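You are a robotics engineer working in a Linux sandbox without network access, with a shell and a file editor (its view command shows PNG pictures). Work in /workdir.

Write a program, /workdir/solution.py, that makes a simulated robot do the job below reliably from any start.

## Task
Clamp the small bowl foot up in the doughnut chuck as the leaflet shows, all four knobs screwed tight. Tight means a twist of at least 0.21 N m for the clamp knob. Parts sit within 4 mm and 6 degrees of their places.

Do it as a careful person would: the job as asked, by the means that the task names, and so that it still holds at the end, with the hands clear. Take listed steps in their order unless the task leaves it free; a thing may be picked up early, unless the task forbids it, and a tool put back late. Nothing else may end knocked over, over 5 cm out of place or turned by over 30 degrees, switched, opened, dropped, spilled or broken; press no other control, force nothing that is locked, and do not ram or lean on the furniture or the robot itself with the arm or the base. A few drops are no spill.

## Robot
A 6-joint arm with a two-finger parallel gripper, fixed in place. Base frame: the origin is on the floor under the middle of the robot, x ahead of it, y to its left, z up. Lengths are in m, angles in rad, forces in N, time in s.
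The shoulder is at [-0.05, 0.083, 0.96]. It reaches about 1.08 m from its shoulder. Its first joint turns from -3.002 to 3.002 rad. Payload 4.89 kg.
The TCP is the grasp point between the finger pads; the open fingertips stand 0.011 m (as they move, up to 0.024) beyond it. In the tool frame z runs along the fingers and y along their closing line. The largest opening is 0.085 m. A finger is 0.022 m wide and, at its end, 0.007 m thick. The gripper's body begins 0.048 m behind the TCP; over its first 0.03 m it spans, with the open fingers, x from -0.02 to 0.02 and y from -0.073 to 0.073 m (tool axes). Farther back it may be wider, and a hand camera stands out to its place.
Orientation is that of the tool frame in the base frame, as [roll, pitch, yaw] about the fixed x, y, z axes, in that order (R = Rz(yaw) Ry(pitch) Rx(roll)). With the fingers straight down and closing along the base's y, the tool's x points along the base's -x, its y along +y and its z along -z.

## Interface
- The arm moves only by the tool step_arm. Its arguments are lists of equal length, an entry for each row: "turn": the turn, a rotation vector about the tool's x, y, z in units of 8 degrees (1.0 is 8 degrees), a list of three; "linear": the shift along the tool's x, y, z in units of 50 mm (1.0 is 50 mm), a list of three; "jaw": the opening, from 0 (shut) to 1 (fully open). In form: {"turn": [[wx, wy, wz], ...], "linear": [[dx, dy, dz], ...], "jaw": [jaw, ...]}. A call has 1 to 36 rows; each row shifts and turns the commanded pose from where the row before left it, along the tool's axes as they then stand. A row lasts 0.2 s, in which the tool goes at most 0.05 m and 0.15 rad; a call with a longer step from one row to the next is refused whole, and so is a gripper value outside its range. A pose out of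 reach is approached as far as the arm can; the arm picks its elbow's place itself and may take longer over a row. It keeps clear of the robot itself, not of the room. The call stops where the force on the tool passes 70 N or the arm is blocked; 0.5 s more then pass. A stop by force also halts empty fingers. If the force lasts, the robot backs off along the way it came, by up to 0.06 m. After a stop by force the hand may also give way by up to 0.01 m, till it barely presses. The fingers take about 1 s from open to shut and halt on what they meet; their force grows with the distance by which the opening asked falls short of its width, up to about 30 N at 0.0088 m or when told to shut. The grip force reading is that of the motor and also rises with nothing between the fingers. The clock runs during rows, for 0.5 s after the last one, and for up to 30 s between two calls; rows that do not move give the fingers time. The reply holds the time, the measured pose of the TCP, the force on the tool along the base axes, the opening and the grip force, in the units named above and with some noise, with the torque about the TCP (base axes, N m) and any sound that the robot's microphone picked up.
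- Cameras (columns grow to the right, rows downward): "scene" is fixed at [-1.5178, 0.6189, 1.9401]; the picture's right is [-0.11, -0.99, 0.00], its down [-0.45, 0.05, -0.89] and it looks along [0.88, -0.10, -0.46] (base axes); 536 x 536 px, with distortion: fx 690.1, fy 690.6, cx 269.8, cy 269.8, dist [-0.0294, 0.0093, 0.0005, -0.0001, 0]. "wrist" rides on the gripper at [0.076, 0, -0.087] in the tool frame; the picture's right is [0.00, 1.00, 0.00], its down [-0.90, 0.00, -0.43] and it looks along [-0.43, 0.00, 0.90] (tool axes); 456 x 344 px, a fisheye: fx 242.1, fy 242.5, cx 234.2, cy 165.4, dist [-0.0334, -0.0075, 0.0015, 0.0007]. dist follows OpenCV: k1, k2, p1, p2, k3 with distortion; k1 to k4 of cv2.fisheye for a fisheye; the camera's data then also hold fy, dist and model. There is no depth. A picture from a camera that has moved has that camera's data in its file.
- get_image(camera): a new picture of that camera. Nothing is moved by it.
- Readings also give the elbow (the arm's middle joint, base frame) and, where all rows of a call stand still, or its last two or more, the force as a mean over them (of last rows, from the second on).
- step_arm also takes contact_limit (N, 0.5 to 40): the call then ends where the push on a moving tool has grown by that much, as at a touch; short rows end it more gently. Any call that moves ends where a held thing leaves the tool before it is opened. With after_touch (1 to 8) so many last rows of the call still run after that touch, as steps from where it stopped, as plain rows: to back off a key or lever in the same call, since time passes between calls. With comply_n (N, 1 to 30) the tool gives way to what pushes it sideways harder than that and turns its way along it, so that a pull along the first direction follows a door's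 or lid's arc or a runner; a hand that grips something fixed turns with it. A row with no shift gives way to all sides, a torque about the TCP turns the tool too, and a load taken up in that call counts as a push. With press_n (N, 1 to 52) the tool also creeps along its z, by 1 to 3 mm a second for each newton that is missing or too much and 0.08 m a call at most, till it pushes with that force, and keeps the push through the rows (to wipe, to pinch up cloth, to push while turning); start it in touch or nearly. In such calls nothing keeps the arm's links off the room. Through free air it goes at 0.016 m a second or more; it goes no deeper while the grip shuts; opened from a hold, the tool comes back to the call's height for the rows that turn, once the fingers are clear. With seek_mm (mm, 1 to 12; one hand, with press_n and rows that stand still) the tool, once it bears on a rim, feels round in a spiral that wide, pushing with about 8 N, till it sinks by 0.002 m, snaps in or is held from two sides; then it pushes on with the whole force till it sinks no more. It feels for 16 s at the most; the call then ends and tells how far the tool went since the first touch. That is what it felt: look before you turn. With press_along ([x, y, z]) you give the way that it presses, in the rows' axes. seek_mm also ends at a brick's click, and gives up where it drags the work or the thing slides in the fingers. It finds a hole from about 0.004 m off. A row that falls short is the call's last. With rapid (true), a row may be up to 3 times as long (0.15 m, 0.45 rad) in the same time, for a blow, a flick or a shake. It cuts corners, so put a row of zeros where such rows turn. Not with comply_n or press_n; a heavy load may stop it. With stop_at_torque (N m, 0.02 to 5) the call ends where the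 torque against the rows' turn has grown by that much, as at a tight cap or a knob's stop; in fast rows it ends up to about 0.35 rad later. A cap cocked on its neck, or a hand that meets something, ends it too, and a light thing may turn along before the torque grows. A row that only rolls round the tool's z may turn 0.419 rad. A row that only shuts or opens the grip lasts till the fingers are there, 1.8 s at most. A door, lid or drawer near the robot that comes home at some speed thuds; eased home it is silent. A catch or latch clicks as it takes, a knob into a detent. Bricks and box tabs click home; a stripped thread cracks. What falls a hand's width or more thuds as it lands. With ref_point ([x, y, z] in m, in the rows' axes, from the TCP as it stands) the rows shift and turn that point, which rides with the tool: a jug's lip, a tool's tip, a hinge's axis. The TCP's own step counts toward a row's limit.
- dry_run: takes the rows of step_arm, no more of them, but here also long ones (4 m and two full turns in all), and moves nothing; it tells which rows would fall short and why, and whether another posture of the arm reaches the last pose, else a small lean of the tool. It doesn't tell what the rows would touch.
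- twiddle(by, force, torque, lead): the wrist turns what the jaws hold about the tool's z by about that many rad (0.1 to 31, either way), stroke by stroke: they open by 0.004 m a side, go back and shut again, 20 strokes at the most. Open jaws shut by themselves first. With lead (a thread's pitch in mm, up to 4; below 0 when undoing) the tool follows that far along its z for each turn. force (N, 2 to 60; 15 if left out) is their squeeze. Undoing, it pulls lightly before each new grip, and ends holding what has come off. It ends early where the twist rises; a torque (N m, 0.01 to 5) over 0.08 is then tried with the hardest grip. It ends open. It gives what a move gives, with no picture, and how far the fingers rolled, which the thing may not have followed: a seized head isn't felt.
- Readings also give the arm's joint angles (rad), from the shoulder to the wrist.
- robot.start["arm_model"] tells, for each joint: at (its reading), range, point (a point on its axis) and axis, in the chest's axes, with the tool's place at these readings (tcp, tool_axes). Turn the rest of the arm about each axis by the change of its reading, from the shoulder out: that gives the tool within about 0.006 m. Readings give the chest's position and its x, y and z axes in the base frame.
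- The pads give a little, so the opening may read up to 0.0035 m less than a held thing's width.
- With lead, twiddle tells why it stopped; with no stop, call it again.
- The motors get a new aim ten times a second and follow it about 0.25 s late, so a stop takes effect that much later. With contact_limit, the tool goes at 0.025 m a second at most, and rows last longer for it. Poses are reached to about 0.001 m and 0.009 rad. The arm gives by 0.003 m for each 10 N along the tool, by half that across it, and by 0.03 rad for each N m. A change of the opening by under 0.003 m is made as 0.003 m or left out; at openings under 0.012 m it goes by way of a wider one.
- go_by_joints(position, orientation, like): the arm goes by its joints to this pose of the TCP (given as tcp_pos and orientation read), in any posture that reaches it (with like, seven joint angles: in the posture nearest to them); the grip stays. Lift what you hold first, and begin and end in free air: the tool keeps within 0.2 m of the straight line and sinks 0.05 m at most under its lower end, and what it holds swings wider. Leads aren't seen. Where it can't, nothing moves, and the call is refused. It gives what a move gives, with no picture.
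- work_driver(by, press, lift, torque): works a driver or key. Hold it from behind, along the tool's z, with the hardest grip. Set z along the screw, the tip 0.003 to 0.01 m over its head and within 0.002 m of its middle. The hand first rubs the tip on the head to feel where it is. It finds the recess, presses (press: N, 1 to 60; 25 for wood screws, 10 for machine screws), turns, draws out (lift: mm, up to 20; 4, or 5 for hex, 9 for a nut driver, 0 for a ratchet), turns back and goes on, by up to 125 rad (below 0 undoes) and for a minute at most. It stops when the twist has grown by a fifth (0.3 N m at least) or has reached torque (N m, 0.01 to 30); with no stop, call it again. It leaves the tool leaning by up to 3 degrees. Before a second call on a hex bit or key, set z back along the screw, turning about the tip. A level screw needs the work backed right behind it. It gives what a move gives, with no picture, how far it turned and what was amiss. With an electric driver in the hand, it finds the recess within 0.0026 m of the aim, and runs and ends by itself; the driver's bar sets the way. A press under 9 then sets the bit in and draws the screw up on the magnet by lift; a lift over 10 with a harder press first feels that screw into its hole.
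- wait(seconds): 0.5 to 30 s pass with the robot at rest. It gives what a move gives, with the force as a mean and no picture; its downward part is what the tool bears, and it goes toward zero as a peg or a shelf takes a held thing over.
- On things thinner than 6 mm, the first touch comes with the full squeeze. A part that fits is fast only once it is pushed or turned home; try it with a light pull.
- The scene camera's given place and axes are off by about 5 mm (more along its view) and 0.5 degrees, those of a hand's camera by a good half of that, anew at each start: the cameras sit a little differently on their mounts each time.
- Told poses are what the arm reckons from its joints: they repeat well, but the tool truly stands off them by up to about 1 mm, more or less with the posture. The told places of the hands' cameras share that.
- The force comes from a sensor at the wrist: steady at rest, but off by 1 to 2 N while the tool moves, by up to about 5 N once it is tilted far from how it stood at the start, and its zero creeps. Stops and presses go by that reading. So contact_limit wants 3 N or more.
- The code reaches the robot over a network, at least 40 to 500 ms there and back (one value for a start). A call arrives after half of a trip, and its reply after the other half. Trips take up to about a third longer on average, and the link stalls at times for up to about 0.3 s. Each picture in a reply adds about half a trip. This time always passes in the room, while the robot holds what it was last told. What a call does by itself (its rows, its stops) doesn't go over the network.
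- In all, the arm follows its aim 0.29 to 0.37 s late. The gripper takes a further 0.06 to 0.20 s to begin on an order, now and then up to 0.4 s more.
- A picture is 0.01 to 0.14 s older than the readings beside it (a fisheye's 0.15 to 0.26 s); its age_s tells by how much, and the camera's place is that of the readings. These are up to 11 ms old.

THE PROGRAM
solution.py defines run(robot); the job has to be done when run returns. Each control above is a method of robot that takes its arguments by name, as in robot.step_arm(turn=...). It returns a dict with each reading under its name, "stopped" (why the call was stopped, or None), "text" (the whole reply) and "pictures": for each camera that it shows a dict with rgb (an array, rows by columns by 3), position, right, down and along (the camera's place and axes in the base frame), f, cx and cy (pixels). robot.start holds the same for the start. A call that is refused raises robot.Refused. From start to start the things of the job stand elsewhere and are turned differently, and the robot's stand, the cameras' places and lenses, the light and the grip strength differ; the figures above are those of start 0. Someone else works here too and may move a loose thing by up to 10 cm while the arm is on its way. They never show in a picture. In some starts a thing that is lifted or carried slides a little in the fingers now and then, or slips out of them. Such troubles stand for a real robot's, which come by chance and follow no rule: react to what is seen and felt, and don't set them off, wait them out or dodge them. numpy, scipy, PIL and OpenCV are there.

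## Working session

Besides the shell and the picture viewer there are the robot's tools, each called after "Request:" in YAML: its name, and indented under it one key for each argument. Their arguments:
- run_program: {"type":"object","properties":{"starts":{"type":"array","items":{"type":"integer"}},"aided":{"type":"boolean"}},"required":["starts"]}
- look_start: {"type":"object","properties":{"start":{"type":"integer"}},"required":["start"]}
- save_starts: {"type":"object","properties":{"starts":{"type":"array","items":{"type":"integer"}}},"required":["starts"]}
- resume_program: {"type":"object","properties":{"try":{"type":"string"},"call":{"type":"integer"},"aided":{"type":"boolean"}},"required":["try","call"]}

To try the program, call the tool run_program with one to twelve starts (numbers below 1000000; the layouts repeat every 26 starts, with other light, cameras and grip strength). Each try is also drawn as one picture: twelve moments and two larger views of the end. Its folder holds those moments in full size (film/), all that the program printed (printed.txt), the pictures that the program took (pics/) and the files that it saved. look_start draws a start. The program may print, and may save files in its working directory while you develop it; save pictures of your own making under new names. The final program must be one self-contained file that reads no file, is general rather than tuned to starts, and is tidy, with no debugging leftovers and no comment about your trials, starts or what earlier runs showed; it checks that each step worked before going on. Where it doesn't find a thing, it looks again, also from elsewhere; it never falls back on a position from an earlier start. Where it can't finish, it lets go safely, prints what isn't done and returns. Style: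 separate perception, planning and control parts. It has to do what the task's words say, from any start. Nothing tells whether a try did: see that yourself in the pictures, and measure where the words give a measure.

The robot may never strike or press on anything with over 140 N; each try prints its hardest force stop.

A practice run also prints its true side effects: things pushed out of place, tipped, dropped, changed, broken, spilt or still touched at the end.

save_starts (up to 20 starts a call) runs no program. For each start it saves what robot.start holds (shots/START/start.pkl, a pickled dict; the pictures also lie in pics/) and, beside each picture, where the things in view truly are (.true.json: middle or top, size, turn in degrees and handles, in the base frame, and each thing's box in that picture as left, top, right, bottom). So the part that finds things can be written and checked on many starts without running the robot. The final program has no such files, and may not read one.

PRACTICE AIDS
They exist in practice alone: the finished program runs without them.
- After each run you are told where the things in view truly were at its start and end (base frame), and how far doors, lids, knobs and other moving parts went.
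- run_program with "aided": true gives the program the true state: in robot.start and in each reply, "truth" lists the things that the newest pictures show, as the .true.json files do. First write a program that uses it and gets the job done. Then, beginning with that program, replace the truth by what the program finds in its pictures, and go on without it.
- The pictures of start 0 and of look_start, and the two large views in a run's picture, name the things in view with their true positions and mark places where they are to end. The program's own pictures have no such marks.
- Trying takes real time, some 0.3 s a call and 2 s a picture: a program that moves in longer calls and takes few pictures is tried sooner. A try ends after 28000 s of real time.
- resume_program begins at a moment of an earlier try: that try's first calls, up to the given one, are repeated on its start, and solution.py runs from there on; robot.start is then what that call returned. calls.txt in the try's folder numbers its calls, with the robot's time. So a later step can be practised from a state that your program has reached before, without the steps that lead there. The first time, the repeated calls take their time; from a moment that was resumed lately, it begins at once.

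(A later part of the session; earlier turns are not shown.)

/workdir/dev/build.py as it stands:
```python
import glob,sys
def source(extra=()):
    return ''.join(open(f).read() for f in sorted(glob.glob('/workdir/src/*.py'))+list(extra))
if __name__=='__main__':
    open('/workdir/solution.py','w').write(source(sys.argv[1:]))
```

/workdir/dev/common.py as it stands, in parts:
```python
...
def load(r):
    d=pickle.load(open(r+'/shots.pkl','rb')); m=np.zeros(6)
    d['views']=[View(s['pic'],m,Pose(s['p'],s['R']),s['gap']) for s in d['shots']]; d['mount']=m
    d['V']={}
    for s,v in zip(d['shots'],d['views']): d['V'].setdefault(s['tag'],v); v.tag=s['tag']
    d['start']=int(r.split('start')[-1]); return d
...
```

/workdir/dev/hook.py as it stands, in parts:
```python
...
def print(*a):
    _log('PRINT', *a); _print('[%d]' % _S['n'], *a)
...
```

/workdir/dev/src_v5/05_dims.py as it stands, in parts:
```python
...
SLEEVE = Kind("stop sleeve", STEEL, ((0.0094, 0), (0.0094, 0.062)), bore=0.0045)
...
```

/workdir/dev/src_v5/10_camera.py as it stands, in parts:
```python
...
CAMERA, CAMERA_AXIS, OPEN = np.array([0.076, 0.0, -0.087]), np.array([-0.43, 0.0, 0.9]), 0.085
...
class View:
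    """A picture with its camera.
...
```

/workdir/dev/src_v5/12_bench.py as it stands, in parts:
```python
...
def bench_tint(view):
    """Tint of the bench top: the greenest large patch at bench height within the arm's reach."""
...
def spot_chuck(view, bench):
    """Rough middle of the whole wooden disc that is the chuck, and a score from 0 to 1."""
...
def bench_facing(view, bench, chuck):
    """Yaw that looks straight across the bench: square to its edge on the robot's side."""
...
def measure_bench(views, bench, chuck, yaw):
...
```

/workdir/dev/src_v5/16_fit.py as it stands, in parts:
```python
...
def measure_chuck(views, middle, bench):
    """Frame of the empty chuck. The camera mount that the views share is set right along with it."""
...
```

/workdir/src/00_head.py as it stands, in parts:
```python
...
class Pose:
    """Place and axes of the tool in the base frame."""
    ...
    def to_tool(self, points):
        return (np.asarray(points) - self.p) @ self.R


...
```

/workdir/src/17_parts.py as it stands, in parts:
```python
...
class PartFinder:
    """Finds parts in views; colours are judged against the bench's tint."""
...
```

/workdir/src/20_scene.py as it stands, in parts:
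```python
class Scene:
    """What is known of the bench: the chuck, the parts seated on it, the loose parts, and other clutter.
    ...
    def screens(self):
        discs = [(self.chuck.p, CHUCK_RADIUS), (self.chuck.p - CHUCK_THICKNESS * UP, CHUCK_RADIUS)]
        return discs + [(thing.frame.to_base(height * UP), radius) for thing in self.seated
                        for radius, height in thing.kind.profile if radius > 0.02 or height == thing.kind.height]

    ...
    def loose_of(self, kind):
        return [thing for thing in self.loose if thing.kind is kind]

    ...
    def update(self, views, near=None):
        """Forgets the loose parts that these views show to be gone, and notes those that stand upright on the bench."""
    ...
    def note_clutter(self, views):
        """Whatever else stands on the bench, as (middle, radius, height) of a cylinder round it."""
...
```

Request:
run_program:
  starts: [2600,2601,2602,2603,2604,2605,2606,2607,2608,2609,2610,2611]

```text
start 2600: the program ran to its end; ended at 1690 s after 413 calls; force stops 0; side effects: none; picture: runs/037_start2600/film.png
truly, at the start (base frame, m): centring block middle [0.856, 0.337, 0.76], turned -49.0 degrees; rim pad middle [0.454, 0.782, 0.744], turned 20.0 degrees; small tenoned bowl middle [0.728, 0.265, 0.77], turned -58.0 degrees; cork collar middle [0.357, 0.61, 0.744], turned -126.0 degrees; clamp ring middle [0.569, 0.571, 0.746], turned 41.0 degrees; stop sleeve middle [0.919, 0.242, 0.771], turned -139.0 degrees; stop sleeve middle [0.757, 0.149, 0.771], turned -5.0 degrees; stop sleeve middle [1.031, 0.311, 0.771], turned -166.0 degrees; stop sleeve middle [0.839, 0.163, 0.771], turned -42.0 degrees; clamp knob middle [0.603, 0.301, 0.749],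 turned -152.0 degrees; clamp knob middle [0.578, 0.387, 0.749], turned 165.0 degrees; clamp knob middle [0.461, 0.482, 0.749], turned 101.0 degrees; clamp knob middle [0.397, 0.513, 0.749], turned -158.0 degrees
truly, at the end (base frame, m): rim pad middle [0.691, 0.411, 0.8], turned -25.0 degrees; small tenoned bowl middle [0.692, 0.412, 0.834], turned -73.0 degrees; cork collar middle [0.69, 0.412, 0.854], turned -134.0 degrees; clamp ring middle [0.691, 0.411, 0.864], turned -45.0 degrees; stop sleeve middle [0.691, 0.332, 0.827], turned -108.0 degrees; stop sleeve middle [0.613, 0.411, 0.827], turned -34.0 degrees; stop sleeve middle [0.692, 0.49, 0.827], turned 119.0 degrees; clamp knob middle [0.771, 0.412, 0.88], turned 133.0 degrees; clamp knob middle [0.692, 0.333, 0.88], turned 106.0 degrees; clamp knob middle [0.692, 0.491, 0.88], turned 21.0 degrees; clamp knob middle [0.613, 0.412, 0.88], turned 127.0 degrees; doughnut chuck leaflet middle [0.799, 0.59, 0.887], turned -45.0 degrees
Trying again: the part left the fingers.
Trying again: the fingers shut to 0 mm instead of 19 mm.
Trying again: the part left the fingers.
Done: the bowl is clamped and all four knobs are tight.

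start 2601: the program ran to its end; ended at 1601 s after 348 calls; force stops 0; side effects: none; picture: runs/037_start2601/film.png
truly, at the start (base frame, m): centring block middle [0.818, 0.347, 0.76], turned -128.0 degrees; rim pad middle [0.422, 0.898, 0.744], turned -160.0 degrees; small tenoned bowl middle [0.7, 0.285, 0.77], turned -45.0 degrees; cork collar middle [0.314, 0.729, 0.744], turned -176.0 degrees; clamp ring middle [0.522, 0.631, 0.746], turned -45.0 degrees; stop sleeve middle [0.889, 0.303, 0.771], turned -138.0 degrees; stop sleeve middle [0.709, 0.157, 0.771], turned 24.0 degrees; stop sleeve middle [0.851, 0.234, 0.771], turned -8.0 degrees; stop sleeve middle [0.886, 0.19, 0.771], turned -111.0 degrees; clamp knob middle [0.472, 0.427, 0.749], turned 152.0 degrees; clamp knob middle [0.573, 0.333, 0.749], turned -151.0 degrees; clamp knob middle [0.338, 0.542, 0.749], turned 37.0 degrees; clamp knob middle [0.248, 0.846, 0.749], turned 13.0 degrees
truly, at the end (base frame, m): rim pad middle [0.657, 0.446, 0.8], turned -159.0 degrees; small tenoned bowl middle [0.656, 0.448, 0.834], turned -45.0 degrees; cork collar middle [0.656, 0.448, 0.854], turned -176.0 degrees; clamp ring middle [0.656, 0.448, 0.864], turned -45.0 degrees; stop sleeve middle [0.577, 0.447, 0.827], turned -108.0 degrees; stop sleeve middle [0.656, 0.369, 0.827], turned 54.0 degrees; stop sleeve middle [0.655, 0.526, 0.827], turned -22.0 degrees; clamp knob middle [0.577, 0.447, 0.88], turned 74.0 degrees; clamp knob middle [0.656, 0.368, 0.88], turned 12.0 degrees; clamp knob middle [0.735, 0.447, 0.88], turned -40.0 degrees; clamp knob middle [0.656, 0.526, 0.88], turned -72.0 degrees; doughnut chuck leaflet middle [0.764, 0.625, 0.887], turned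 -45.0 degrees
Trying again: the fingers shut to 0 mm instead of 32 mm.
Done: the bowl is clamped and all four knobs are tight.

start 2602: the program ran to its end; ended at 1399 s after 286 calls; force stops 0; side effects: none; picture: runs/037_start2602/film.png
truly, at the start (base frame, m): centring block middle [0.692, 0.331, 0.76], turned -42.0 degrees; rim pad middle [0.252, 0.806, 0.744], turned -51.0 degrees; small tenoned bowl middle [0.545, 0.266, 0.77], turned 160.0 degrees; cork collar middle [0.12, 0.702, 0.744], turned 25.0 degrees; clamp ring middle [0.42, 0.5, 0.746], turned -133.0 degrees; stop sleeve middle [0.66, 0.12, 0.771], turned 128.0 degrees; stop sleeve middle [0.657, 0.21, 0.771], turned 172.0 degrees; stop sleeve middle [0.76, 0.282, 0.771], turned 163.0 degrees; stop sleeve middle [0.62, 0.182, 0.771], turned -173.0 degrees; clamp knob middle [0.247, 0.612, 0.749], turned -161.0 degrees; clamp knob middle [0.395, 0.326, 0.749], turned -104.0 degrees; clamp knob middle [0.315, 0.642, 0.749], turned 86.0 degrees; clamp knob middle [0.337, 0.386, 0.749], turned 123.0 degrees; doughnut chuck leaflet middle [0.678, 0.564, 0.887], turned -45.0 degrees
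truly, at the end (base frame, m): rim pad middle [0.549, 0.412, 0.8], turned -50.0 degrees; small tenoned bowl middle [0.551, 0.412, 0.834], turned 160.0 degrees; cork collar middle [0.551, 0.412, 0.854], turned 25.0 degrees; clamp ring middle [0.551, 0.412, 0.864], turned -135.0 degrees; stop sleeve middle [0.55, 0.49, 0.827], turned 143.0 degrees; stop sleeve middle [0.472, 0.412, 0.827], turned 142.0 degrees; stop sleeve middle [0.55, 0.333, 0.827], turned -143.0 degrees; clamp knob middle [0.471, 0.412, 0.88], turned 118.0 degrees; clamp knob middle [0.55, 0.333, 0.88], turned -177.0 degrees; clamp knob middle [0.629, 0.412, 0.88], turned 58.0 degrees; clamp knob middle [0.55, 0.491, 0.88], turned 83.0 degrees; doughnut chuck leaflet middle [0.678, 0.564, 0.887], turned -45.0 degrees
Done: the bowl is clamped and all four knobs are tight.

start 2603: the program ran to its end; ended at 1418 s after 318 calls; force stops 0; side effects: none; picture: runs/037_start2603/film.png
truly, at the start (base frame, m): centring block middle [0.727, 0.332, 0.76], turned -48.0 degrees; rim pad middle [0.343, 0.801, 0.744], turned -88.0 degrees; small tenoned bowl middle [0.659, 0.195, 0.77], turned -44.0 degrees; cork collar middle [0.131, 0.639, 0.744], turned 146.0 degrees; clamp ring middle [0.424, 0.554, 0.746], turned -56.0 degrees; stop sleeve middle [0.847, 0.236, 0.771], turned -14.0 degrees; stop sleeve middle [0.741, 0.092, 0.771], turned -82.0 degrees; stop sleeve middle [0.601, 0.294, 0.771], turned -96.0 degrees; stop sleeve middle [0.647, 0.466, 0.771], turned -58.0 degrees; clamp knob middle [0.507, 0.261, 0.749], turned 65.0 degrees; clamp knob middle [0.28, 0.616, 0.749], turned 132.0 degrees; clamp knob middle [0.165, 0.778, 0.749], turned 175.0 degrees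; clamp knob middle [0.24, 0.665, 0.749], turned -48.0 degrees; doughnut chuck leaflet middle [0.658, 0.59, 0.887], turned -45.0 degrees
truly, at the end (base frame, m): rim pad middle [0.549, 0.412, 0.8], turned -88.0 degrees; small tenoned bowl middle [0.551, 0.412, 0.834], turned -44.0 degrees; cork collar middle [0.549, 0.412, 0.854], turned 145.0 degrees; clamp ring middle [0.55, 0.411, 0.864], turned -45.0 degrees; stop sleeve middle [0.55, 0.332, 0.827], turned 47.0 degrees; stop sleeve middle [0.55, 0.49, 0.827], turned -128.0 degrees; stop sleeve middle [0.471, 0.411, 0.827], turned -170.0 degrees; clamp knob middle [0.55, 0.333, 0.88], turned 40.0 degrees; clamp knob middle [0.629, 0.412, 0.88], turned 56.0 degrees; clamp knob middle [0.471, 0.412, 0.88], turned 143.0 degrees; clamp knob middle [0.55, 0.491, 0.88], turned -88.0 degrees; doughnut chuck leaflet middle [0.658, 0.59, 0.887], turned -45.0 degrees
Done: the bowl is clamped and all four knobs are tight.

start 2604: the program ran to its end; ended at 1544 s after 343 calls; force stops 0; side effects: none; picture: runs/037_start2604/film.png
truly, at the start (base frame, m): centring block middle [0.875, 0.386, 0.76], turned -39.0 degrees; rim pad middle [0.425, 0.838, 0.744], turned 129.0 degrees; small tenoned bowl middle [0.776, 0.289, 0.77], turned -62.0 degrees; cork collar middle [0.308, 0.685, 0.744], turned -157.0 degrees; clamp ring middle [0.584, 0.636, 0.746], turned -46.0 degrees; stop sleeve middle [1.002, 0.398, 0.771], turned -24.0 degrees; stop sleeve middle [0.663, 0.267, 0.771], turned 54.0 degrees; stop sleeve middle [0.629, 0.497, 0.771], turned -5.0 degrees; stop sleeve middle [0.904, 0.254, 0.771], turned -135.0 degrees; clamp knob middle [0.536, 0.501, 0.749], turned -134.0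 degrees; clamp knob middle [0.605, 0.414, 0.749], turned 26.0 degrees; clamp knob middle [0.429, 0.606, 0.749], turned -19.0 degrees; clamp knob middle [0.478, 0.72, 0.749], turned 125.0 degrees
truly, at the end (base frame, m): rim pad middle [0.727, 0.448, 0.8], turned 130.0 degrees; small tenoned bowl middle [0.727, 0.447, 0.834], turned -57.0 degrees; cork collar middle [0.727, 0.448, 0.854], turned -159.0 degrees; clamp ring middle [0.727, 0.447, 0.864], turned -45.0 degrees; stop sleeve middle [0.727, 0.525, 0.827], turned 84.0 degrees; stop sleeve middle [0.648, 0.446, 0.827], turned 56.0 degrees; stop sleeve middle [0.727, 0.367, 0.827], turned -105.0 degrees; clamp knob middle [0.648, 0.447, 0.88], turned 147.0 degrees; clamp knob middle [0.727, 0.368, 0.88], turned -12.0 degrees; clamp knob middle [0.727, 0.526, 0.88], turned -39.0 degrees; clamp knob middle [0.806, 0.447, 0.88], turned 100.0 degrees; doughnut chuck leaflet middle [0.835, 0.625, 0.887], turned -45.0 degrees
Trying again: the fingers shut to 0 mm instead of 32 mm.
Trying again: the fingers shut to 0 mm instead of 32 mm.
Trying again: the part left the fingers.
Done: the bowl is clamped and all four knobs are tight.

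start 2605: the program ran to its end; ended at 1551 s after 333 calls; force stops 0; side effects: none; picture: runs/037_start2605/film.png
truly, at the start (base frame, m): centring block middle [0.881, 0.229, 0.76], turned 118.0 degrees; rim pad middle [0.44, 0.748, 0.744], turned -158.0 degrees; small tenoned bowl middle [0.713, 0.163, 0.77], turned -152.0 degrees; cork collar middle [0.286, 0.634, 0.744], turned -152.0 degrees; clamp ring middle [0.533, 0.534, 0.746], turned -44.0 degrees; stop sleeve middle [0.8, 0.066, 0.771], turned -168.0 degrees; stop sleeve middle [0.844, 0.315, 0.771], turned -35.0 degrees; stop sleeve middle [1.056, 0.304, 0.771], turned -158.0 degrees; stop sleeve middle [0.829, 0.019, 0.771], turned -86.0 degrees; clamp knob middle [0.354, 0.545, 0.749], turned 151.0 degrees; clamp knob middle [0.547, 0.354, 0.749], turned 47.0 degrees; clamp knob middle [0.429, 0.395, 0.749], turned 167.0 degrees; clamp knob middle [0.395, 0.486, 0.749], turned -27.0 degrees
truly, at the end (base frame, m): rim pad middle [0.691, 0.341, 0.8], turned -157.0 degrees; small tenoned bowl middle [0.692, 0.341, 0.834], turned -152.0 degrees; cork collar middle [0.691, 0.341, 0.854], turned -152.0 degrees; clamp ring middle [0.691, 0.341, 0.864], turned -45.0 degrees; stop sleeve middle [0.613, 0.341, 0.827], turned -65.0 degrees; stop sleeve middle [0.692, 0.419, 0.827], turned -116.0 degrees; clamp knob middle [0.771, 0.341, 0.88], turned 122.0 degrees; clamp knob middle [0.692, 0.42, 0.88], turned 13.0 degrees; clamp knob middle [0.692, 0.262, 0.88], turned 84.0 degrees; clamp knob middle [0.613, 0.341, 0.88], turned -92.0 degrees; doughnut chuck leaflet middle [0.801, 0.522, 0.887], turned -46.0 degrees
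Done: the bowl is clamped and all four knobs are tight.

start 2606: the program ran to its end; ended at 766 s after 215 calls; force stops 0; side effects: none; picture: runs/037_start2606/film.png
truly, at the start (base frame, m): centring block middle [0.802, 0.089, 0.76], turned 135.0 degrees; rim pad middle [0.316, 0.746, 0.744], turned 159.0 degrees; small tenoned bowl middle [0.707, 0.205, 0.77], turned -100.0 degrees; cork collar middle [0.225, 0.596, 0.744], turned 46.0 degrees; clamp ring middle [0.486, 0.525, 0.746], turned -45.0 degrees; stop sleeve middle [0.852, 0.167, 0.771], turned -72.0 degrees; stop sleeve middle [0.519, 0.242, 0.771], turned -109.0 degrees; stop sleeve middle [0.838, 0.246, 0.771], turned -92.0 degrees; stop sleeve middle [0.929, 0.161, 0.771], turned 154.0 degrees; clamp knob middle [0.373, 0.374, 0.749], turned 113.0 degrees; clamp knob middle [0.473, 0.276, 0.749], turned 51.0 degrees; clamp knob middle [0.5, 0.338, 0.749], turned -127.0 degrees; clamp knob middle [0.346, 0.434, 0.749], turned 46.0 degrees
truly, at the end (base frame, m): rim pad middle [0.62, 0.34, 0.8], turned 160.0 degrees; small tenoned bowl middle [0.62, 0.341, 0.834], turned -100.0 degrees; cork collar middle [0.619, 0.342, 0.854], turned 45.0 degrees; clamp ring middle [0.486, 0.525, 0.746], turned -45.0 degrees; stop sleeve middle [0.542, 0.342, 0.827], turned -42.0 degrees; stop sleeve middle [0.699, 0.341, 0.827], turned -138.0 degrees; stop sleeve middle [0.62, 0.42, 0.827], turned -60.0 degrees; stop sleeve middle [0.929, 0.161, 0.771], turned 154.0 degrees; clamp knob middle [0.373, 0.374, 0.749], turned 113.0 degrees; clamp knob middle [0.473, 0.276, 0.749], turned 51.0 degrees; clamp knob middle [0.461, 0.373, 0.749], turned -81.0 degrees; clamp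 knob middle [0.346, 0.434, 0.749], turned 46.0 degrees; doughnut chuck leaflet middle [0.729, 0.519, 0.887], turned -45.0 degrees
Trying again: the part left the fingers.
Trying again: the hand has no room to take the stop sleeve.
Trying again: the hand has no room to take the stop sleeve.
Trying again: the hand has no room to take the stop sleeve.
Trying again: the hand has no room to take the stop sleeve.
Trying again: the hand has no room to take the stop sleeve.
Trying again: the hand has no room to take the stop sleeve.
Trying again: the hand has no room to take the stop sleeve.
Trying again: the hand has no room to take the stop sleeve.
Trying again: the hand has no room to take the stop sleeve.
Trying again: the hand has no room to take the stop sleeve.
Stopped: the hand has no room to take the stop sleeve. Not done: stop sleeve, clamp ring, clamp knob.

start 2607: the program ran to its end; ended at 1540 s after 335 calls; force stops 0; side effects: none; picture: runs/037_start2607/film.png
truly, at the start (base frame, m): centring block middle [0.646, 0.321, 0.76], turned 163.0 degrees; rim pad middle [0.327, 0.699, 0.744], turned 134.0 degrees; small tenoned bowl middle [0.527, 0.205, 0.77], turned 111.0 degrees; cork collar middle [0.236, 0.85, 0.744], turned -141.0 degrees; clamp ring middle [0.416, 0.513, 0.746], turned -36.0 degrees; stop sleeve middle [0.841, 0.264, 0.771], turned 54.0 degrees; stop sleeve middle [0.651, 0.168, 0.771], turned -46.0 degrees; stop sleeve middle [0.847, 0.443, 0.771], turned -151.0 degrees; stop sleeve middle [0.719, 0.116, 0.771], turned 46.0 degrees; clamp knob middle [0.257, 0.613, 0.749], turned 173.0 degrees; clamp knob middle [0.046, 0.708, 0.749], turned -29.0 degrees; clamp knob middle [0.277, 0.451, 0.749],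 turned -45.0 degrees; clamp knob middle [0.463, 0.318, 0.749], turned 53.0 degrees
truly, at the end (base frame, m): rim pad middle [0.55, 0.412, 0.8], turned 133.0 degrees; small tenoned bowl middle [0.551, 0.411, 0.834], turned 111.0 degrees; cork collar middle [0.551, 0.411, 0.854], turned -141.0 degrees; clamp ring middle [0.551, 0.412, 0.864], turned -45.0 degrees; stop sleeve middle [0.471, 0.411, 0.827], turned 110.0 degrees; stop sleeve middle [0.551, 0.491, 0.827], turned -17.0 degrees; stop sleeve middle [0.55, 0.332, 0.827], turned 105.0 degrees; clamp knob middle [0.629, 0.412, 0.88], turned 139.0 degrees; clamp knob middle [0.471, 0.412, 0.88], turned -78.0 degrees; clamp knob middle [0.55, 0.333, 0.88], turned -125.0 degrees; clamp knob middle [0.55, 0.491, 0.88], turned -36.0 degrees; doughnut chuck leaflet middle [0.613, 0.628, 0.887], turned -46.0 degrees
Trying again: the hand touched something on its way.
Done: the bowl is clamped and all four knobs are tight.

start 2608: the program ran to its end; ended at 582 s after 151 calls; force stops 0; side effects: none; picture: runs/037_start2608/film.png
truly, at the start (base frame, m): centring block middle [0.939, 0.382, 0.76], turned 21.0 degrees; rim pad middle [0.463, 0.813, 0.744], turned 76.0 degrees; small tenoned bowl middle [0.719, 0.302, 0.77], turned -11.0 degrees; cork collar middle [0.296, 0.726, 0.744], turned -2.0 degrees; clamp ring middle [0.566, 0.588, 0.746], turned -44.0 degrees; stop sleeve middle [0.909, 0.274, 0.771], turned -113.0 degrees; stop sleeve middle [0.596, 0.42, 0.771], turned -45.0 degrees; stop sleeve middle [0.814, 0.214, 0.771], turned -95.0 degrees; stop sleeve middle [0.841, 0.152, 0.771], turned 117.0 degrees; clamp knob middle [0.601, 0.351, 0.749], turned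 45.0 degrees; clamp knob middle [0.536, 0.433, 0.749], turned 124.0 degrees; clamp knob middle [0.467, 0.494, 0.749], turned 69.0 degrees; clamp knob middle [0.394, 0.644, 0.749], turned 166.0 degrees
truly, at the end (base frame, m): rim pad middle [0.691, 0.482, 0.8], turned 75.0 degrees; small tenoned bowl middle [0.691, 0.483, 0.834], turned -11.0 degrees; cork collar middle [0.691, 0.483, 0.854], turned -3.0 degrees; clamp ring middle [0.566, 0.588, 0.746], turned -44.0 degrees; stop sleeve middle [0.613, 0.483, 0.827], turned -83.0 degrees; stop sleeve middle [0.692, 0.404, 0.827], turned -15.0 degrees; stop sleeve middle [0.692, 0.562, 0.827], turned -95.0 degrees; stop sleeve middle [0.841, 0.152, 0.771], turned 117.0 degrees; clamp knob middle [0.601, 0.351, 0.749], turned 45.0 degrees; clamp knob middle [0.536, 0.433, 0.749], turned 124.0 degrees; clamp knob middle [0.467, 0.494, 0.749], turned 69.0 degrees; clamp knob middle [0.394, 0.644, 0.749], turned 166.0 degrees; doughnut chuck leaflet middle [0.799, 0.661, 0.887], turned -45.0 degrees
Trying again: the hand has no room to take the stop sleeve.
Trying again: the hand has no room to take the stop sleeve.
Trying again: the hand has no room to take the stop sleeve.
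Trying again: the hand has no room to take the stop sleeve.
Trying again: the hand has no room to take the stop sleeve.
Trying again: the hand has no room to take the stop sleeve.
Trying again: the hand has no room to take the stop sleeve.
Trying again: the hand has no room to take the stop sleeve.
Trying again: the hand has no room to take the stop sleeve.
Trying again: the hand has no room to take the stop sleeve.
Trying again: the hand has no room to take the stop sleeve.
Stopped: the hand has no room to take the stop sleeve. Not done: stop sleeve, clamp ring, clamp knob.

start 2609: the program ran to its end; ended at 1384 s after 282 calls; force stops 0; side effects: none; picture: runs/037_start2609/film.png
truly, at the start (base frame, m): centring block middle [0.459, -0.881, 0.76], turned 168.0 degrees; rim pad middle [0.925, -0.335, 0.744], turned -41.0 degrees; small tenoned bowl middle [0.353, -0.634, 0.77], turned -143.0 degrees; cork collar middle [0.79, -0.161, 0.744], turned -27.0 degrees; clamp ring middle [0.663, -0.466, 0.746], turned -124.0 degrees; stop sleeve middle [0.31, -0.763, 0.771], turned 78.0 degrees; stop sleeve middle [0.571, -0.681, 0.771], turned -48.0 degrees; stop sleeve middle [0.202, -0.744, 0.771], turned 102.0 degrees; stop sleeve middle [0.352, -0.785, 0.771], turned -137.0 degrees; clamp knob middle [0.45, -0.745, 0.749], turned 22.0 degrees; clamp knob middle [0.687, -0.213, 0.749], turned -11.0 degrees; clamp knob middle [0.644, -0.279, 0.749], turned -17.0 degrees; clamp knob middle [0.51, -0.347, 0.749], turned -129.0 degrees
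truly, at the end (base frame, m): rim pad middle [0.517, -0.586, 0.8], turned -41.0 degrees; small tenoned bowl middle [0.519, -0.586, 0.834], turned -143.0 degrees; cork collar middle [0.519, -0.584, 0.854], turned -27.0 degrees; clamp ring middle [0.518, -0.585, 0.864], turned -135.0 degrees; stop sleeve middle [0.517, -0.506, 0.827], turned 93.0 degrees; stop sleeve middle [0.597, -0.585, 0.827], turned -18.0 degrees; stop sleeve middle [0.439, -0.585, 0.827], turned -107.0 degrees; clamp knob middle [0.439, -0.585, 0.88], turned -59.0 degrees; clamp knob middle [0.518, -0.506, 0.88], turned -93.0 degrees; clamp knob middle [0.518, -0.664, 0.88], turned -94.0 degrees; clamp knob middle [0.597, -0.585, 0.88], turned 153.0 degrees; doughnut chuck leaflet middle [0.696, -0.693, 0.887], turned -135.0 degrees
Done: the bowl is clamped and all four knobs are tight.

start 2610: the program ran to its end; ended at 1515 s after 318 calls; force stops 0; side effects: none; picture: runs/037_start2610/film.png
truly, at the start (base frame, m): centring block middle [0.566, -0.676, 0.76], turned -132.0 degrees; rim pad middle [1.069, -0.253, 0.744], turned 145.0 degrees; small tenoned bowl middle [0.415, -0.617, 0.77], turned -113.0 degrees; cork collar middle [0.975, -0.107, 0.744], turned -161.0 degrees; clamp ring middle [0.838, -0.335, 0.746], turned -37.0 degrees; stop sleeve middle [0.519, -0.557, 0.771], turned 38.0 degrees; stop sleeve middle [0.64, -0.622, 0.771], turned -93.0 degrees; stop sleeve middle [0.523, -0.763, 0.771], turned -68.0 degrees; stop sleeve middle [0.448, -0.743, 0.771], turned -36.0 degrees; clamp knob middle [0.496, -0.469, 0.749], turned 122.0 degrees; clamp knob middle [0.728, -0.226, 0.749], turned -13.0 degrees; clamp knob middle [0.674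, -0.372, 0.749], turned -132.0 degrees; clamp knob middle [0.886, -0.174, 0.749], turned -162.0 degrees
truly, at the end (base frame, m): rim pad middle [0.659, -0.514, 0.8], turned -51.0 degrees; small tenoned bowl middle [0.66, -0.514, 0.834], turned -113.0 degrees; cork collar middle [0.66, -0.514, 0.854], turned -161.0 degrees; clamp ring middle [0.659, -0.515, 0.864], turned -45.0 degrees; stop sleeve middle [0.581, -0.514, 0.827], turned 53.0 degrees; stop sleeve middle [0.738, -0.516, 0.827], turned 41.0 degrees; stop sleeve middle [0.659, -0.436, 0.827], turned -23.0 degrees; clamp knob middle [0.659, -0.594, 0.88], turned 78.0 degrees; clamp knob middle [0.58, -0.515, 0.88], turned -85.0 degrees; clamp knob middle [0.659, -0.436, 0.88], turned 156.0 degrees; clamp knob middle [0.738, -0.515, 0.88], turned 167.0 degrees; doughnut chuck leaflet middle [0.837, -0.623, 0.887], turned -134.0 degrees
Trying again: the part left the fingers.
Done: the bowl is clamped and all four knobs are tight.

start 2611: the program ran to its end; ended at 1682 s after 397 calls; force stops 0; side effects: none; picture: runs/037_start2611/film.png
truly, at the start (base frame, m): centring block middle [0.184, -0.749, 0.76], turned -137.0 degrees; rim pad middle [0.723, -0.255, 0.744], turned 9.0 degrees; small tenoned bowl middle [0.073, -0.576, 0.77], turned 4.0 degrees; cork collar middle [0.62, -0.11, 0.744], turned 155.0 degrees; clamp ring middle [0.44, -0.383, 0.746], turned -125.0 degrees; stop sleeve middle [0.156, -0.648, 0.771], turned 124.0 degrees; stop sleeve middle [0.152, -0.839, 0.771], turned 70.0 degrees; stop sleeve middle [0.111, -0.707, 0.771], turned -73.0 degrees; stop sleeve middle [-0.017, -0.652, 0.771], turned -46.0 degrees; clamp knob middle [0.195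, -0.514, 0.749], turned 42.0 degrees; clamp knob middle [0.26, -0.344, 0.749], turned -100.0 degrees; clamp knob middle [0.649, -0.427, 0.749], turned -125.0 degrees; clamp knob middle [0.433, -0.172, 0.749], turned -103.0 degrees; doughnut chuck leaflet middle [0.484, -0.623, 0.887], turned -135.0 degrees
truly, at the end (base frame, m): rim pad middle [0.305, -0.516, 0.8], turned 8.0 degrees; small tenoned bowl middle [0.306, -0.515, 0.834], turned 4.0 degrees; cork collar middle [0.305, -0.516, 0.854], turned 155.0 degrees; clamp ring middle [0.307, -0.515, 0.864], turned -135.0 degrees; stop sleeve middle [0.306, -0.436, 0.827], turned 95.0 degrees; stop sleeve middle [0.227, -0.515, 0.827], turned 145.0 degrees; stop sleeve middle [0.385, -0.515, 0.827], turned -66.0 degrees; clamp knob middle [0.305, -0.594, 0.88], turned -103.0 degrees; clamp knob middle [0.384, -0.515, 0.88], turned 175.0 degrees; clamp knob middle [0.305, -0.436, 0.88], turned 161.0 degrees; clamp knob middle [0.226, -0.515, 0.88], turned -178.0 degrees; doughnut chuck leaflet middle [0.485, -0.624, 0.887], turned -135.0 degrees
Trying again: no clear way for the arm.
Trying again: the part left the fingers.
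Trying again: the part left the fingers.
Done: the bowl is clamped and all four knobs are tight.
```

View /workdir/runs/037_start2608/film.png

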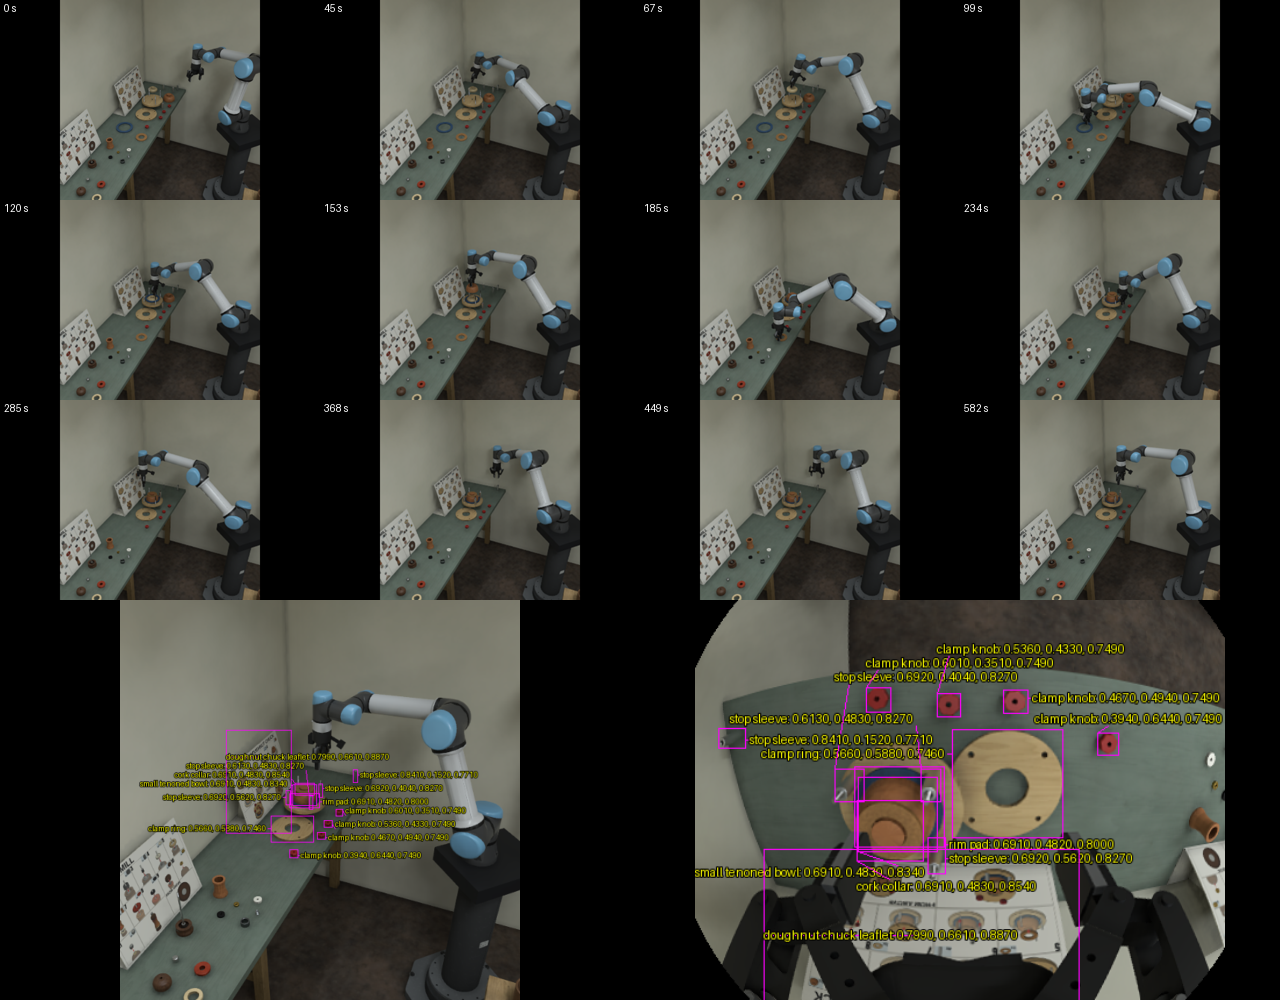

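```bash
cd /workdir && python3 dev/build.py dev/hook.py && cat dev/common.py && ls runs/037_start2608 runs/037_start2608/pics | head -30
```

```text
import sys,glob,pickle,json,time
sys.path.insert(0,'/workdir/dev')
import build
exec(compile(build.source(),'src','exec'),globals())
np.set_printoptions(precision=4,suppress=True,linewidth=200)
RUNS=sorted(glob.glob('/workdir/runs/00[89]_*')+glob.glob('/workdir/runs/010_*'),key=lambda r:int(r.split('start')[-1])%26)
def load(r):
    d=pickle.load(open(r+'/shots.pkl','rb')); m=np.zeros(6)
    d['views']=[View(s['pic'],m,Pose(s['p'],s['R']),s['gap']) for s in d['shots']]; d['mount']=m
    d['V']={}
    for s,v in zip(d['shots'],d['views']): d['V'].setdefault(s['tag'],v); v.tag=s['tag']
    d['start']=int(r.split('start')[-1]); return d
def save(name,im,sc=1):
    im=np.clip(im,0,255).astype(np.uint8)
    if sc!=1: im=cv2.resize(im,None,fx=sc,fy=sc,interpolation=cv2.INTER_CUBIC)
    cv2.imwrite('/workdir/view/'+name+'.png',im[...,::-1] if im.ndim==3 else im)
def tile(L,n):
    L=list(L)
    while len(L)%n:L.append(np.zeros_like(L[0]))
    return np.vstack([np.hstack(L[i:i+n]) for i in range(0,len(L),n)])
def loadc(r):
    d=load(r); c=pickle.load(open('/workdir/dev/calib.pkl','rb'))[r]; d['mount'][:]=c[:6]; d['frame']=standing(c[6:9],c[9]); d['bench']=bench_tint(d['V']['first']); return d
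def truth_of(d,n): return [np.array(t['centre']) for t in d['truth'] if n in t['name'].split() and ('stop' in t['name'] or n!='sleeve') and ('clamp' in t['name'] or n not in('knob','ring'))]
def crop(v,P,h=40,sc=5):
    c=v.project(P); M=np.array([[-sc,0,sc*(c[0]+h)],[0,-sc,sc*(c[1]+h)]],float)
    return cv2.warpAffine(v.rgb,M,(int(2*h*sc),int(2*h*sc)),flags=cv2.INTER_CUBIC)
NAMES={BLOCK:'block',PAD:'pad',BOWL:'bowl',COLLAR:'collar',SLEEVE:'sleeve',RING:'ring',KNOB:'knob'}
KIN=Kinematics(pickle.load(open('/workdir/shots/0/start.pkl','rb')))
def scene_of(d,truth=True):
    b=d['bench']; V=[d['V'][k] for k in ('s0','s1','s2','s3','s4')]
    S=Scene(PartFinder(b),measure_bench(V+[d['V']['first']],b,d['frame'].p,d['yaw']),d['frame'])
    for v in V: v.screens=S.screens()
    S.update(V)
    for k in PARTS:
        for t in truth_of(d,NAMES[k]):
            if all(apart(t,q.middle)>.01 for q in S.loose_of(k)): S.loose.append(Thing(k,standing(at_height(t,.74))))
    S.note_clutter(V); return S
def loadrun(r):
    d=pickle.load(open(glob.glob('/workdir/runs/'+r+'*')[0]+'/shots.pkl','rb')); c=d['scene']; B=c['bench']
    th=lambda t:t and Thing(PARTS[t[0]],Pose(t[1],t[2]))
    d['finder']=PartFinder(c['green'])
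    def scene(i):
        s=d['shots'][i]; S=Scene(d['finder'],Bench(Pose(B[0],B[1]),*B[2:]),Pose(*c['chuck'])); S.clutter=c['clutter']
        S.seated=[th(t) for t in s['seated'] or []]; S.loose=[th(t) for t in s['loose'] or []]; return S
    def view(i):
        s=d['shots'][i]; pic=dict(s['pic']); pic['rgb']=cv2.imdecode(pic['rgb'],1)
        v=View(pic,d['mount'],Pose(s['p'],s['R']),s['gap']); v.screens=scene(i).screens(); v.tag=s['tag']; v.load=th(s['load']); v.truth=s['truth']; return v
    d['view']=view; d['sc']=scene; return d
def overlay(v,P,found,h=60,sc=4,frame=None):
    im=np.ascontiguousarray(np.clip(crop(v,P,h,sc)*1.3,0,255).astype(np.uint8)); c=v.project(P)
    for e in found:
        for q in e.spots: cv2.circle(im,tuple(int(x) for x in sc*(c+h-q)),1,(0,255,0),-1)
        if frame is not None and len(e.points):
            for q in v.project(frame.to_base(e.points)): cv2.circle(im,tuple(int(x) for x in sc*(c+h-q)),1,(255,255,0),-1)
    return im
runs/037_start2608:
calls.txt
film
film.png
pics
printed.txt
solution.py

runs/037_start2608/pics:
000_scene.json
000_scene.png
000_wrist.json
000_wrist.png
002_wrist.json
002_wrist.png
005_wrist.json
005_wrist.png
007_wrist.json
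007_wrist.png
010_wrist.json
010_wrist.png
012_wrist.json
012_wrist.png
015_wrist.json
015_wrist.png
017_wrist.json
017_wrist.png
021_wrist.json
021_wrist.png
030_wrist.json
```

Request:
run_program:
  starts: [2606,2608,2611]
  aided: true

```text
start 2606: the program ran to its end; ended at 1595 s after 349 calls; force stops 0; side effects: none; picture: runs/038_start2606/film.png
truly, at the start (base frame, m): centring block middle [0.802, 0.089, 0.76], turned 135.0 degrees; rim pad middle [0.316, 0.746, 0.744], turned 159.0 degrees; small tenoned bowl middle [0.707, 0.205, 0.77], turned -100.0 degrees; cork collar middle [0.225, 0.596, 0.744], turned 46.0 degrees; clamp ring middle [0.486, 0.525, 0.746], turned -45.0 degrees; stop sleeve middle [0.852, 0.167, 0.771], turned -72.0 degrees; stop sleeve middle [0.519, 0.242, 0.771], turned -109.0 degrees; stop sleeve middle [0.838, 0.246, 0.771], turned -92.0 degrees; stop sleeve middle [0.929, 0.161, 0.771], turned 154.0 degrees; clamp knob middle [0.373, 0.374, 0.749], turned 113.0 degrees; clamp knob middle [0.473, 0.276, 0.749], turned 51.0 degrees; clamp knob middle [0.5, 0.338, 0.749], turned -127.0 degrees; clamp knob middle [0.346, 0.434, 0.749], turned 46.0 degrees
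truly, at the end (base frame, m): rim pad middle [0.621, 0.341, 0.8], turned 159.0 degrees; small tenoned bowl middle [0.62, 0.342, 0.834], turned -100.0 degrees; cork collar middle [0.62, 0.343, 0.854], turned 45.0 degrees; clamp ring middle [0.621, 0.341, 0.864], turned -46.0 degrees; stop sleeve middle [0.621, 0.263, 0.827], turned -12.0 degrees; stop sleeve middle [0.62, 0.421, 0.827], turned -78.0 degrees; stop sleeve middle [0.541, 0.34, 0.827], turned -103.0 degrees; clamp knob middle [0.542, 0.341, 0.88], turned 47.0 degrees; clamp knob middle [0.621, 0.262, 0.88], turned -25.0 degrees; clamp knob middle [0.7, 0.341, 0.88], turned -104.0 degrees; clamp knob middle [0.621, 0.42, 0.88], turned -36.0 degrees; doughnut chuck leaflet middle [0.729, 0.519, 0.887], turned -45.0 degrees
[349] Done: the bowl is clamped and all four knobs are tight.
calls 349 pics 78 cpu 68

start 2608: the program ran to its end; ended at 1451 s after 282 calls; force stops 0; side effects: none; picture: runs/038_start2608/film.png
truly, at the start (base frame, m): centring block middle [0.939, 0.382, 0.76], turned 21.0 degrees; rim pad middle [0.463, 0.813, 0.744], turned 76.0 degrees; small tenoned bowl middle [0.719, 0.302, 0.77], turned -11.0 degrees; cork collar middle [0.296, 0.726, 0.744], turned -2.0 degrees; clamp ring middle [0.566, 0.588, 0.746], turned -44.0 degrees; stop sleeve middle [0.909, 0.274, 0.771], turned -113.0 degrees; stop sleeve middle [0.596, 0.42, 0.771], turned -45.0 degrees; stop sleeve middle [0.814, 0.214, 0.771], turned -95.0 degrees; stop sleeve middle [0.841, 0.152, 0.771], turned 117.0 degrees; clamp knob middle [0.601, 0.351, 0.749], turned 45.0 degrees; clamp knob middle [0.536, 0.433, 0.749], turned 124.0 degrees; clamp knob middle [0.467, 0.494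, 0.749], turned 69.0 degrees; clamp knob middle [0.394, 0.644, 0.749], turned 166.0 degrees
truly, at the end (base frame, m): rim pad middle [0.692, 0.482, 0.8], turned 75.0 degrees; small tenoned bowl middle [0.692, 0.483, 0.834], turned -11.0 degrees; cork collar middle [0.691, 0.483, 0.854], turned -4.0 degrees; clamp ring middle [0.691, 0.482, 0.864], turned -45.0 degrees; stop sleeve middle [0.613, 0.483, 0.827], turned -83.0 degrees; stop sleeve middle [0.691, 0.562, 0.827], turned -96.0 degrees; clamp knob middle [0.692, 0.403, 0.88], turned -35.0 degrees; clamp knob middle [0.692, 0.561, 0.88], turned 42.0 degrees; clamp knob middle [0.771, 0.482, 0.88], turned -9.0 degrees; clamp knob middle [0.613, 0.482, 0.88], turned 91.0 degrees; doughnut chuck leaflet middle [0.799, 0.661, 0.887], turned -45.0 degrees
[282] Done: the bowl is clamped and all four knobs are tight.
calls 282 pics 57 cpu 53

start 2611: the program ran to its end; ended at 1560 s after 350 calls; force stops 0; side effects: none; picture: runs/038_start2611/film.png
truly, at the start (base frame, m): centring block middle [0.184, -0.749, 0.76], turned -137.0 degrees; rim pad middle [0.723, -0.255, 0.744], turned 9.0 degrees; small tenoned bowl middle [0.073, -0.576, 0.77], turned 4.0 degrees; cork collar middle [0.62, -0.11, 0.744], turned 155.0 degrees; clamp ring middle [0.44, -0.383, 0.746], turned -125.0 degrees; stop sleeve middle [0.156, -0.648, 0.771], turned 124.0 degrees; stop sleeve middle [0.152, -0.839, 0.771], turned 70.0 degrees; stop sleeve middle [0.111, -0.707, 0.771], turned -73.0 degrees; stop sleeve middle [-0.017, -0.652, 0.771], turned -46.0 degrees; clamp knob middle [0.195, -0.514, 0.749], turned 42.0 degrees; clamp knob middle [0.26, -0.344, 0.749], turned -100.0 degrees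; clamp knob middle [0.649, -0.427, 0.749], turned -125.0 degrees; clamp knob middle [0.433, -0.172, 0.749], turned -103.0 degrees; doughnut chuck leaflet middle [0.484, -0.623, 0.887], turned -135.0 degrees
truly, at the end (base frame, m): rim pad middle [0.305, -0.515, 0.8], turned 7.0 degrees; small tenoned bowl middle [0.306, -0.515, 0.834], turned 4.0 degrees; cork collar middle [0.304, -0.515, 0.854], turned 155.0 degrees; clamp ring middle [0.305, -0.515, 0.864], turned -135.0 degrees; stop sleeve middle [0.226, -0.515, 0.827], turned 154.0 degrees; stop sleeve middle [0.385, -0.516, 0.827], turned 160.0 degrees; stop sleeve middle [0.306, -0.436, 0.827], turned -88.0 degrees; clamp knob middle [0.305, -0.594, 0.88], turned -61.0 degrees; clamp knob middle [0.384, -0.515, 0.88], turned 172.0 degrees; clamp knob middle [0.305, -0.436, 0.88], turned 135.0 degrees; clamp knob middle [0.226, -0.515, 0.88], turned -154.0 degrees; doughnut chuck leaflet middle [0.485, -0.624, 0.887], turned -136.0 degrees
[58] Trying again: the part left the fingers.
[350] Done: the bowl is clamped and all four knobs are tight.
calls 350 pics 76 cpu 74
```

```bash
cd /workdir && cat runs/037_start2608/pics/005_wrist.json; echo; head -24 runs/037_start2608/calls.txt | cut -c1-200; ls runs/037_start2608/pics/*.png | xargs -n1 basename | tr '\n' ' '
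```

```text
{"position": [0.778, 0.2864, 1.0871], "right": [-0.7119, 0.7023, -0.0027], "down": [0.6326, 0.6429, 0.4318], "along": [0.305, 0.3057, -0.9019], "f": 242.1, "cx": 234.2, "cy": 165.4, "fy": 242.5, "dist": [-0.0334, -0.0075, 0.0015, 0.0007], "model": "fisheye", "age_s": 0.168}
1 3.4 s step_arm
2 3.7 s get_image
3 7.7 s step_arm
4 7.9 s get_image
5 12.2 s step_arm
6 12.4 s get_image
7 16.6 s step_arm
8 16.9 s get_image
9 21.1 s step_arm
10 21.4 s get_image
11 25.6 s step_arm
12 25.9 s get_image
13 29.2 s step_arm
14 29.4 s get_image
15 44.9 s step_arm
16 47.0 s step_arm
17 47.3 s get_image
18 49.4 s step_arm
19 53.9 s step_arm
20 56.0 s step_arm
21 58.1 s step_arm
22 60.1 s step_arm
23 62.1 s step_arm
24 62.3 s get_image
000_scene.png 000_wrist.png 002_wrist.png 005_wrist.png 007_wrist.png 010_wrist.png 012_wrist.png 015_wrist.png 017_wrist.png 021_wrist.png 030_wrist.png 033_wrist.png 043_wrist.png 051_wrist.png 054_wrist.png 062_wrist.png 065_wrist.png 073_wrist.png 075_wrist.png 082_wrist.png 086_wrist.png 093_wrist.png 096_wrist.png 111_wrist.png 118_wrist.png 120_wrist.png 128_wrist.png 134_wrist.png 137_wrist.png 144_wrist.png 151_wrist.png 153_wrist.png 162_wrist.png 165_wrist.png 168_wrist.png 170_wrist.png 173_wrist.png 175_wrist.png 178_wrist.png 180_wrist.png 183_wrist.png 185_wrist.png 188_wrist.png 
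```

```bash
cd /workdir && export OMP_NUM_THREADS=1 OPENBLAS_NUM_THREADS=1 && cat > dev/replay.py <<'E'
exec(open('/workdir/dev/common.py').read())
def pics(run,mount):
    out=[]
    for f in sorted(glob.glob('/workdir/runs/%s/pics/*_wrist.png'%run))[1:]:
        p=json.load(open(f[:-4]+'.json')); p['rgb']=cv2.imread(f)[...,::-1].copy()
        C=Rotation.from_matrix(np.array([p['right'],p['down'],p['along']]).T).as_matrix()
        a=np.arctan2(0.43,0.9); T=np.array([[0,1,0],[-np.cos(a),0,-np.sin(a)],[-np.sin(a),0,np.cos(a)]]).T
        R=C@T.T; tool=Pose(np.array(p['position'])-R@CAMERA,R)
        out.append((p,tool))
    return out
def survey(run):
    mount=np.zeros(6); P=pics(run,mount); V=[View(p,mount,t,OPEN) for p,t in P[:7]]
    first,views=V[0],V[1:]; green=bench_tint(first); middle=spot_chuck(first,green)[0]; yaw=bench_facing(first,green,middle)
    chuck=measure_chuck(views[:5],middle,green); bench=measure_bench([first,*views[::2],views[-1]],green,chuck.p,yaw)
    S=Scene(PartFinder(green),bench,chuck)
    for v in views: v.screens=S.screens()
    S.update(views); S.note_clutter(views); return S,V,P
if __name__=='__main__':
  for run in sys.argv[1:]:
    S,V,P=survey(run); B=S.bench
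    print(run,'yaw %.1f'%np.degrees(B.yaw),B.low,B.high,np.round(B.cards,3).tolist())
    print('  clutter',[(np.round(B.frame.to_tool(c[0])[:2],3).tolist(),round(c[1],3),round(c[2],3)) for c in S.clutter])
    print('  sleeves',[np.round(B.frame.to_tool(t.middle)[:2],3).tolist() for t in S.loose_of(SLEEVE)])
E
python3 dev/replay.py 037_start2608 038_start2608 037_start2606 038_start2606 037_start2611 038_start2611
```

```text
037_start2608 yaw 45.3 [-0.2   -0.395] [0.27  0.986] [[0.145, -0.175, 0.265], [0.145, 0.645, 0.945]]
  clutter [([-0.166, -0.201], 0.013, 0.046), ([-0.123, -0.371], 0.034, 0.152), ([-0.111, 0.684], 0.014, 0.048), ([-0.098, 0.746], 0.024, 0.099), ([-0.081, 0.62], 0.021, 0.084), ([-0.059, -0.361], 0.021, 0.083), ([-0.02, 0.669], 0.019, 0.076), ([0.006, 0.734], 0.017, 0.065), ([0.084, 0.66], 0.066, 0.16), ([0.092, 0.862], 0.056, 0.16)]
  sleeves [[-0.129, -0.338], [-0.111, 0.024], [-0.104, -0.275], [0.005, -0.301]]
038_start2608 yaw 45.3 [-0.2   -0.395] [0.27   0.9861] [[0.145, -0.17, 0.265], [0.145, 0.65, 0.945]]
  clutter [([-0.168, -0.202], 0.015, 0.053), ([-0.123, -0.371], 0.034, 0.152), ([-0.113, 0.684], 0.013, 0.046), ([-0.096, 0.744], 0.025, 0.103), ([-0.081, 0.62], 0.021, 0.084), ([-0.063, -0.36], 0.022, 0.092), ([-0.02, 0.668], 0.019, 0.073), ([0.006, 0.733], 0.018, 0.07), ([0.084, 0.66], 0.066, 0.16), ([0.091, 0.861], 0.055, 0.16)]
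  sleeves [[-0.129, -0.338], [-0.111, 0.024], [-0.104, -0.275], [0.005, -0.301]]
037_start2606 yaw 45.2 [-0.2  -0.39] [0.27  0.985] [[0.14, -0.165, 0.26], [0.145, 0.65, 0.94]]
  clutter [([-0.142, -0.372], 0.012, 0.041), ([-0.112, 0.683], 0.015, 0.054), ([-0.097, 0.748], 0.023, 0.095), ([-0.083, 0.62], 0.021, 0.086), ([-0.081, -0.369], 0.018, 0.068), ([-0.045, -0.375], 0.013, 0.045), ([-0.026, -0.37], 0.012, 0.039), ([-0.021, 0.669], 0.019, 0.076), ([0.004, 0.733], 0.016, 0.058), ([0.079, 0.661], 0.065, 0.16), ([0.063, -0.356], 0.031, 0.134), ([0.089, 0.863], 0.055, 0.16)]
  sleeves [[-0.142, 0.003], [0.039, -0.286], [0.085, -0.22]]
038_start2606 yaw 45.2 [-0.2  -0.39] [0.265 0.985] [[0.14, -0.17, 0.26], [0.145, 0.65, 0.94]]
  clutter [([-0.142, -0.372], 0.012, 0.041), ([-0.113, 0.682], 0.015, 0.054), ([-0.097, 0.748], 0.023, 0.095), ([-0.082, 0.62], 0.022, 0.09), ([-0.078, -0.371], 0.014, 0.051), ([-0.046, -0.375], 0.015, 0.053), ([-0.023, 0.669], 0.02, 0.079), ([0.005, 0.734], 0.016, 0.058), ([0.08, 0.662], 0.065, 0.16), ([0.062, -0.366], 0.016, 0.061), ([0.091, 0.86], 0.054, 0.16)]
  sleeves [[-0.142, 0.003], [0.039, -0.286], [0.086, -0.22]]
037_start2611 yaw -44.9 [-0.195 -0.39 ] [0.265 0.98 ] [[0.14, -0.165, 0.265], [0.145, 0.64, 0.935]]
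  clutter [([-0.177, -0.275], 0.024, 0.099), ([-0.145, -0.353], 0.014, 0.051), ([-0.114, 0.684], 0.014, 0.048), ([-0.099, 0.749], 0.024, 0.1), ([-0.083, 0.623], 0.021, 0.087), ([-0.023, 0.67], 0.018, 0.072), ([0.003, 0.735], 0.016, 0.062), ([0.078, 0.663], 0.065, 0.16), ([0.088, 0.862], 0.055, 0.16)]
  sleeves [[-0.131, -0.324], [-0.012, -0.2], [-0.002, -0.273]]
038_start2611 yaw -44.9 [-0.195 -0.39 ] [0.265 0.975] [[0.14, -0.16, 0.265], [0.145, 0.64, 0.935]]
  clutter [([-0.177, -0.274], 0.024, 0.099), ([-0.145, -0.353], 0.014, 0.051), ([-0.114, 0.684], 0.014, 0.048), ([-0.098, 0.749], 0.024, 0.1), ([-0.083, 0.621], 0.021, 0.086), ([-0.023, 0.67], 0.018, 0.07), ([0.003, 0.735], 0.016, 0.062), ([0.079, 0.661], 0.065, 0.16), ([0.087, 0.863], 0.055, 0.16)]
  sleeves [[-0.131, -0.324], [-0.012, -0.2], [-0.002, -0.273]]
```

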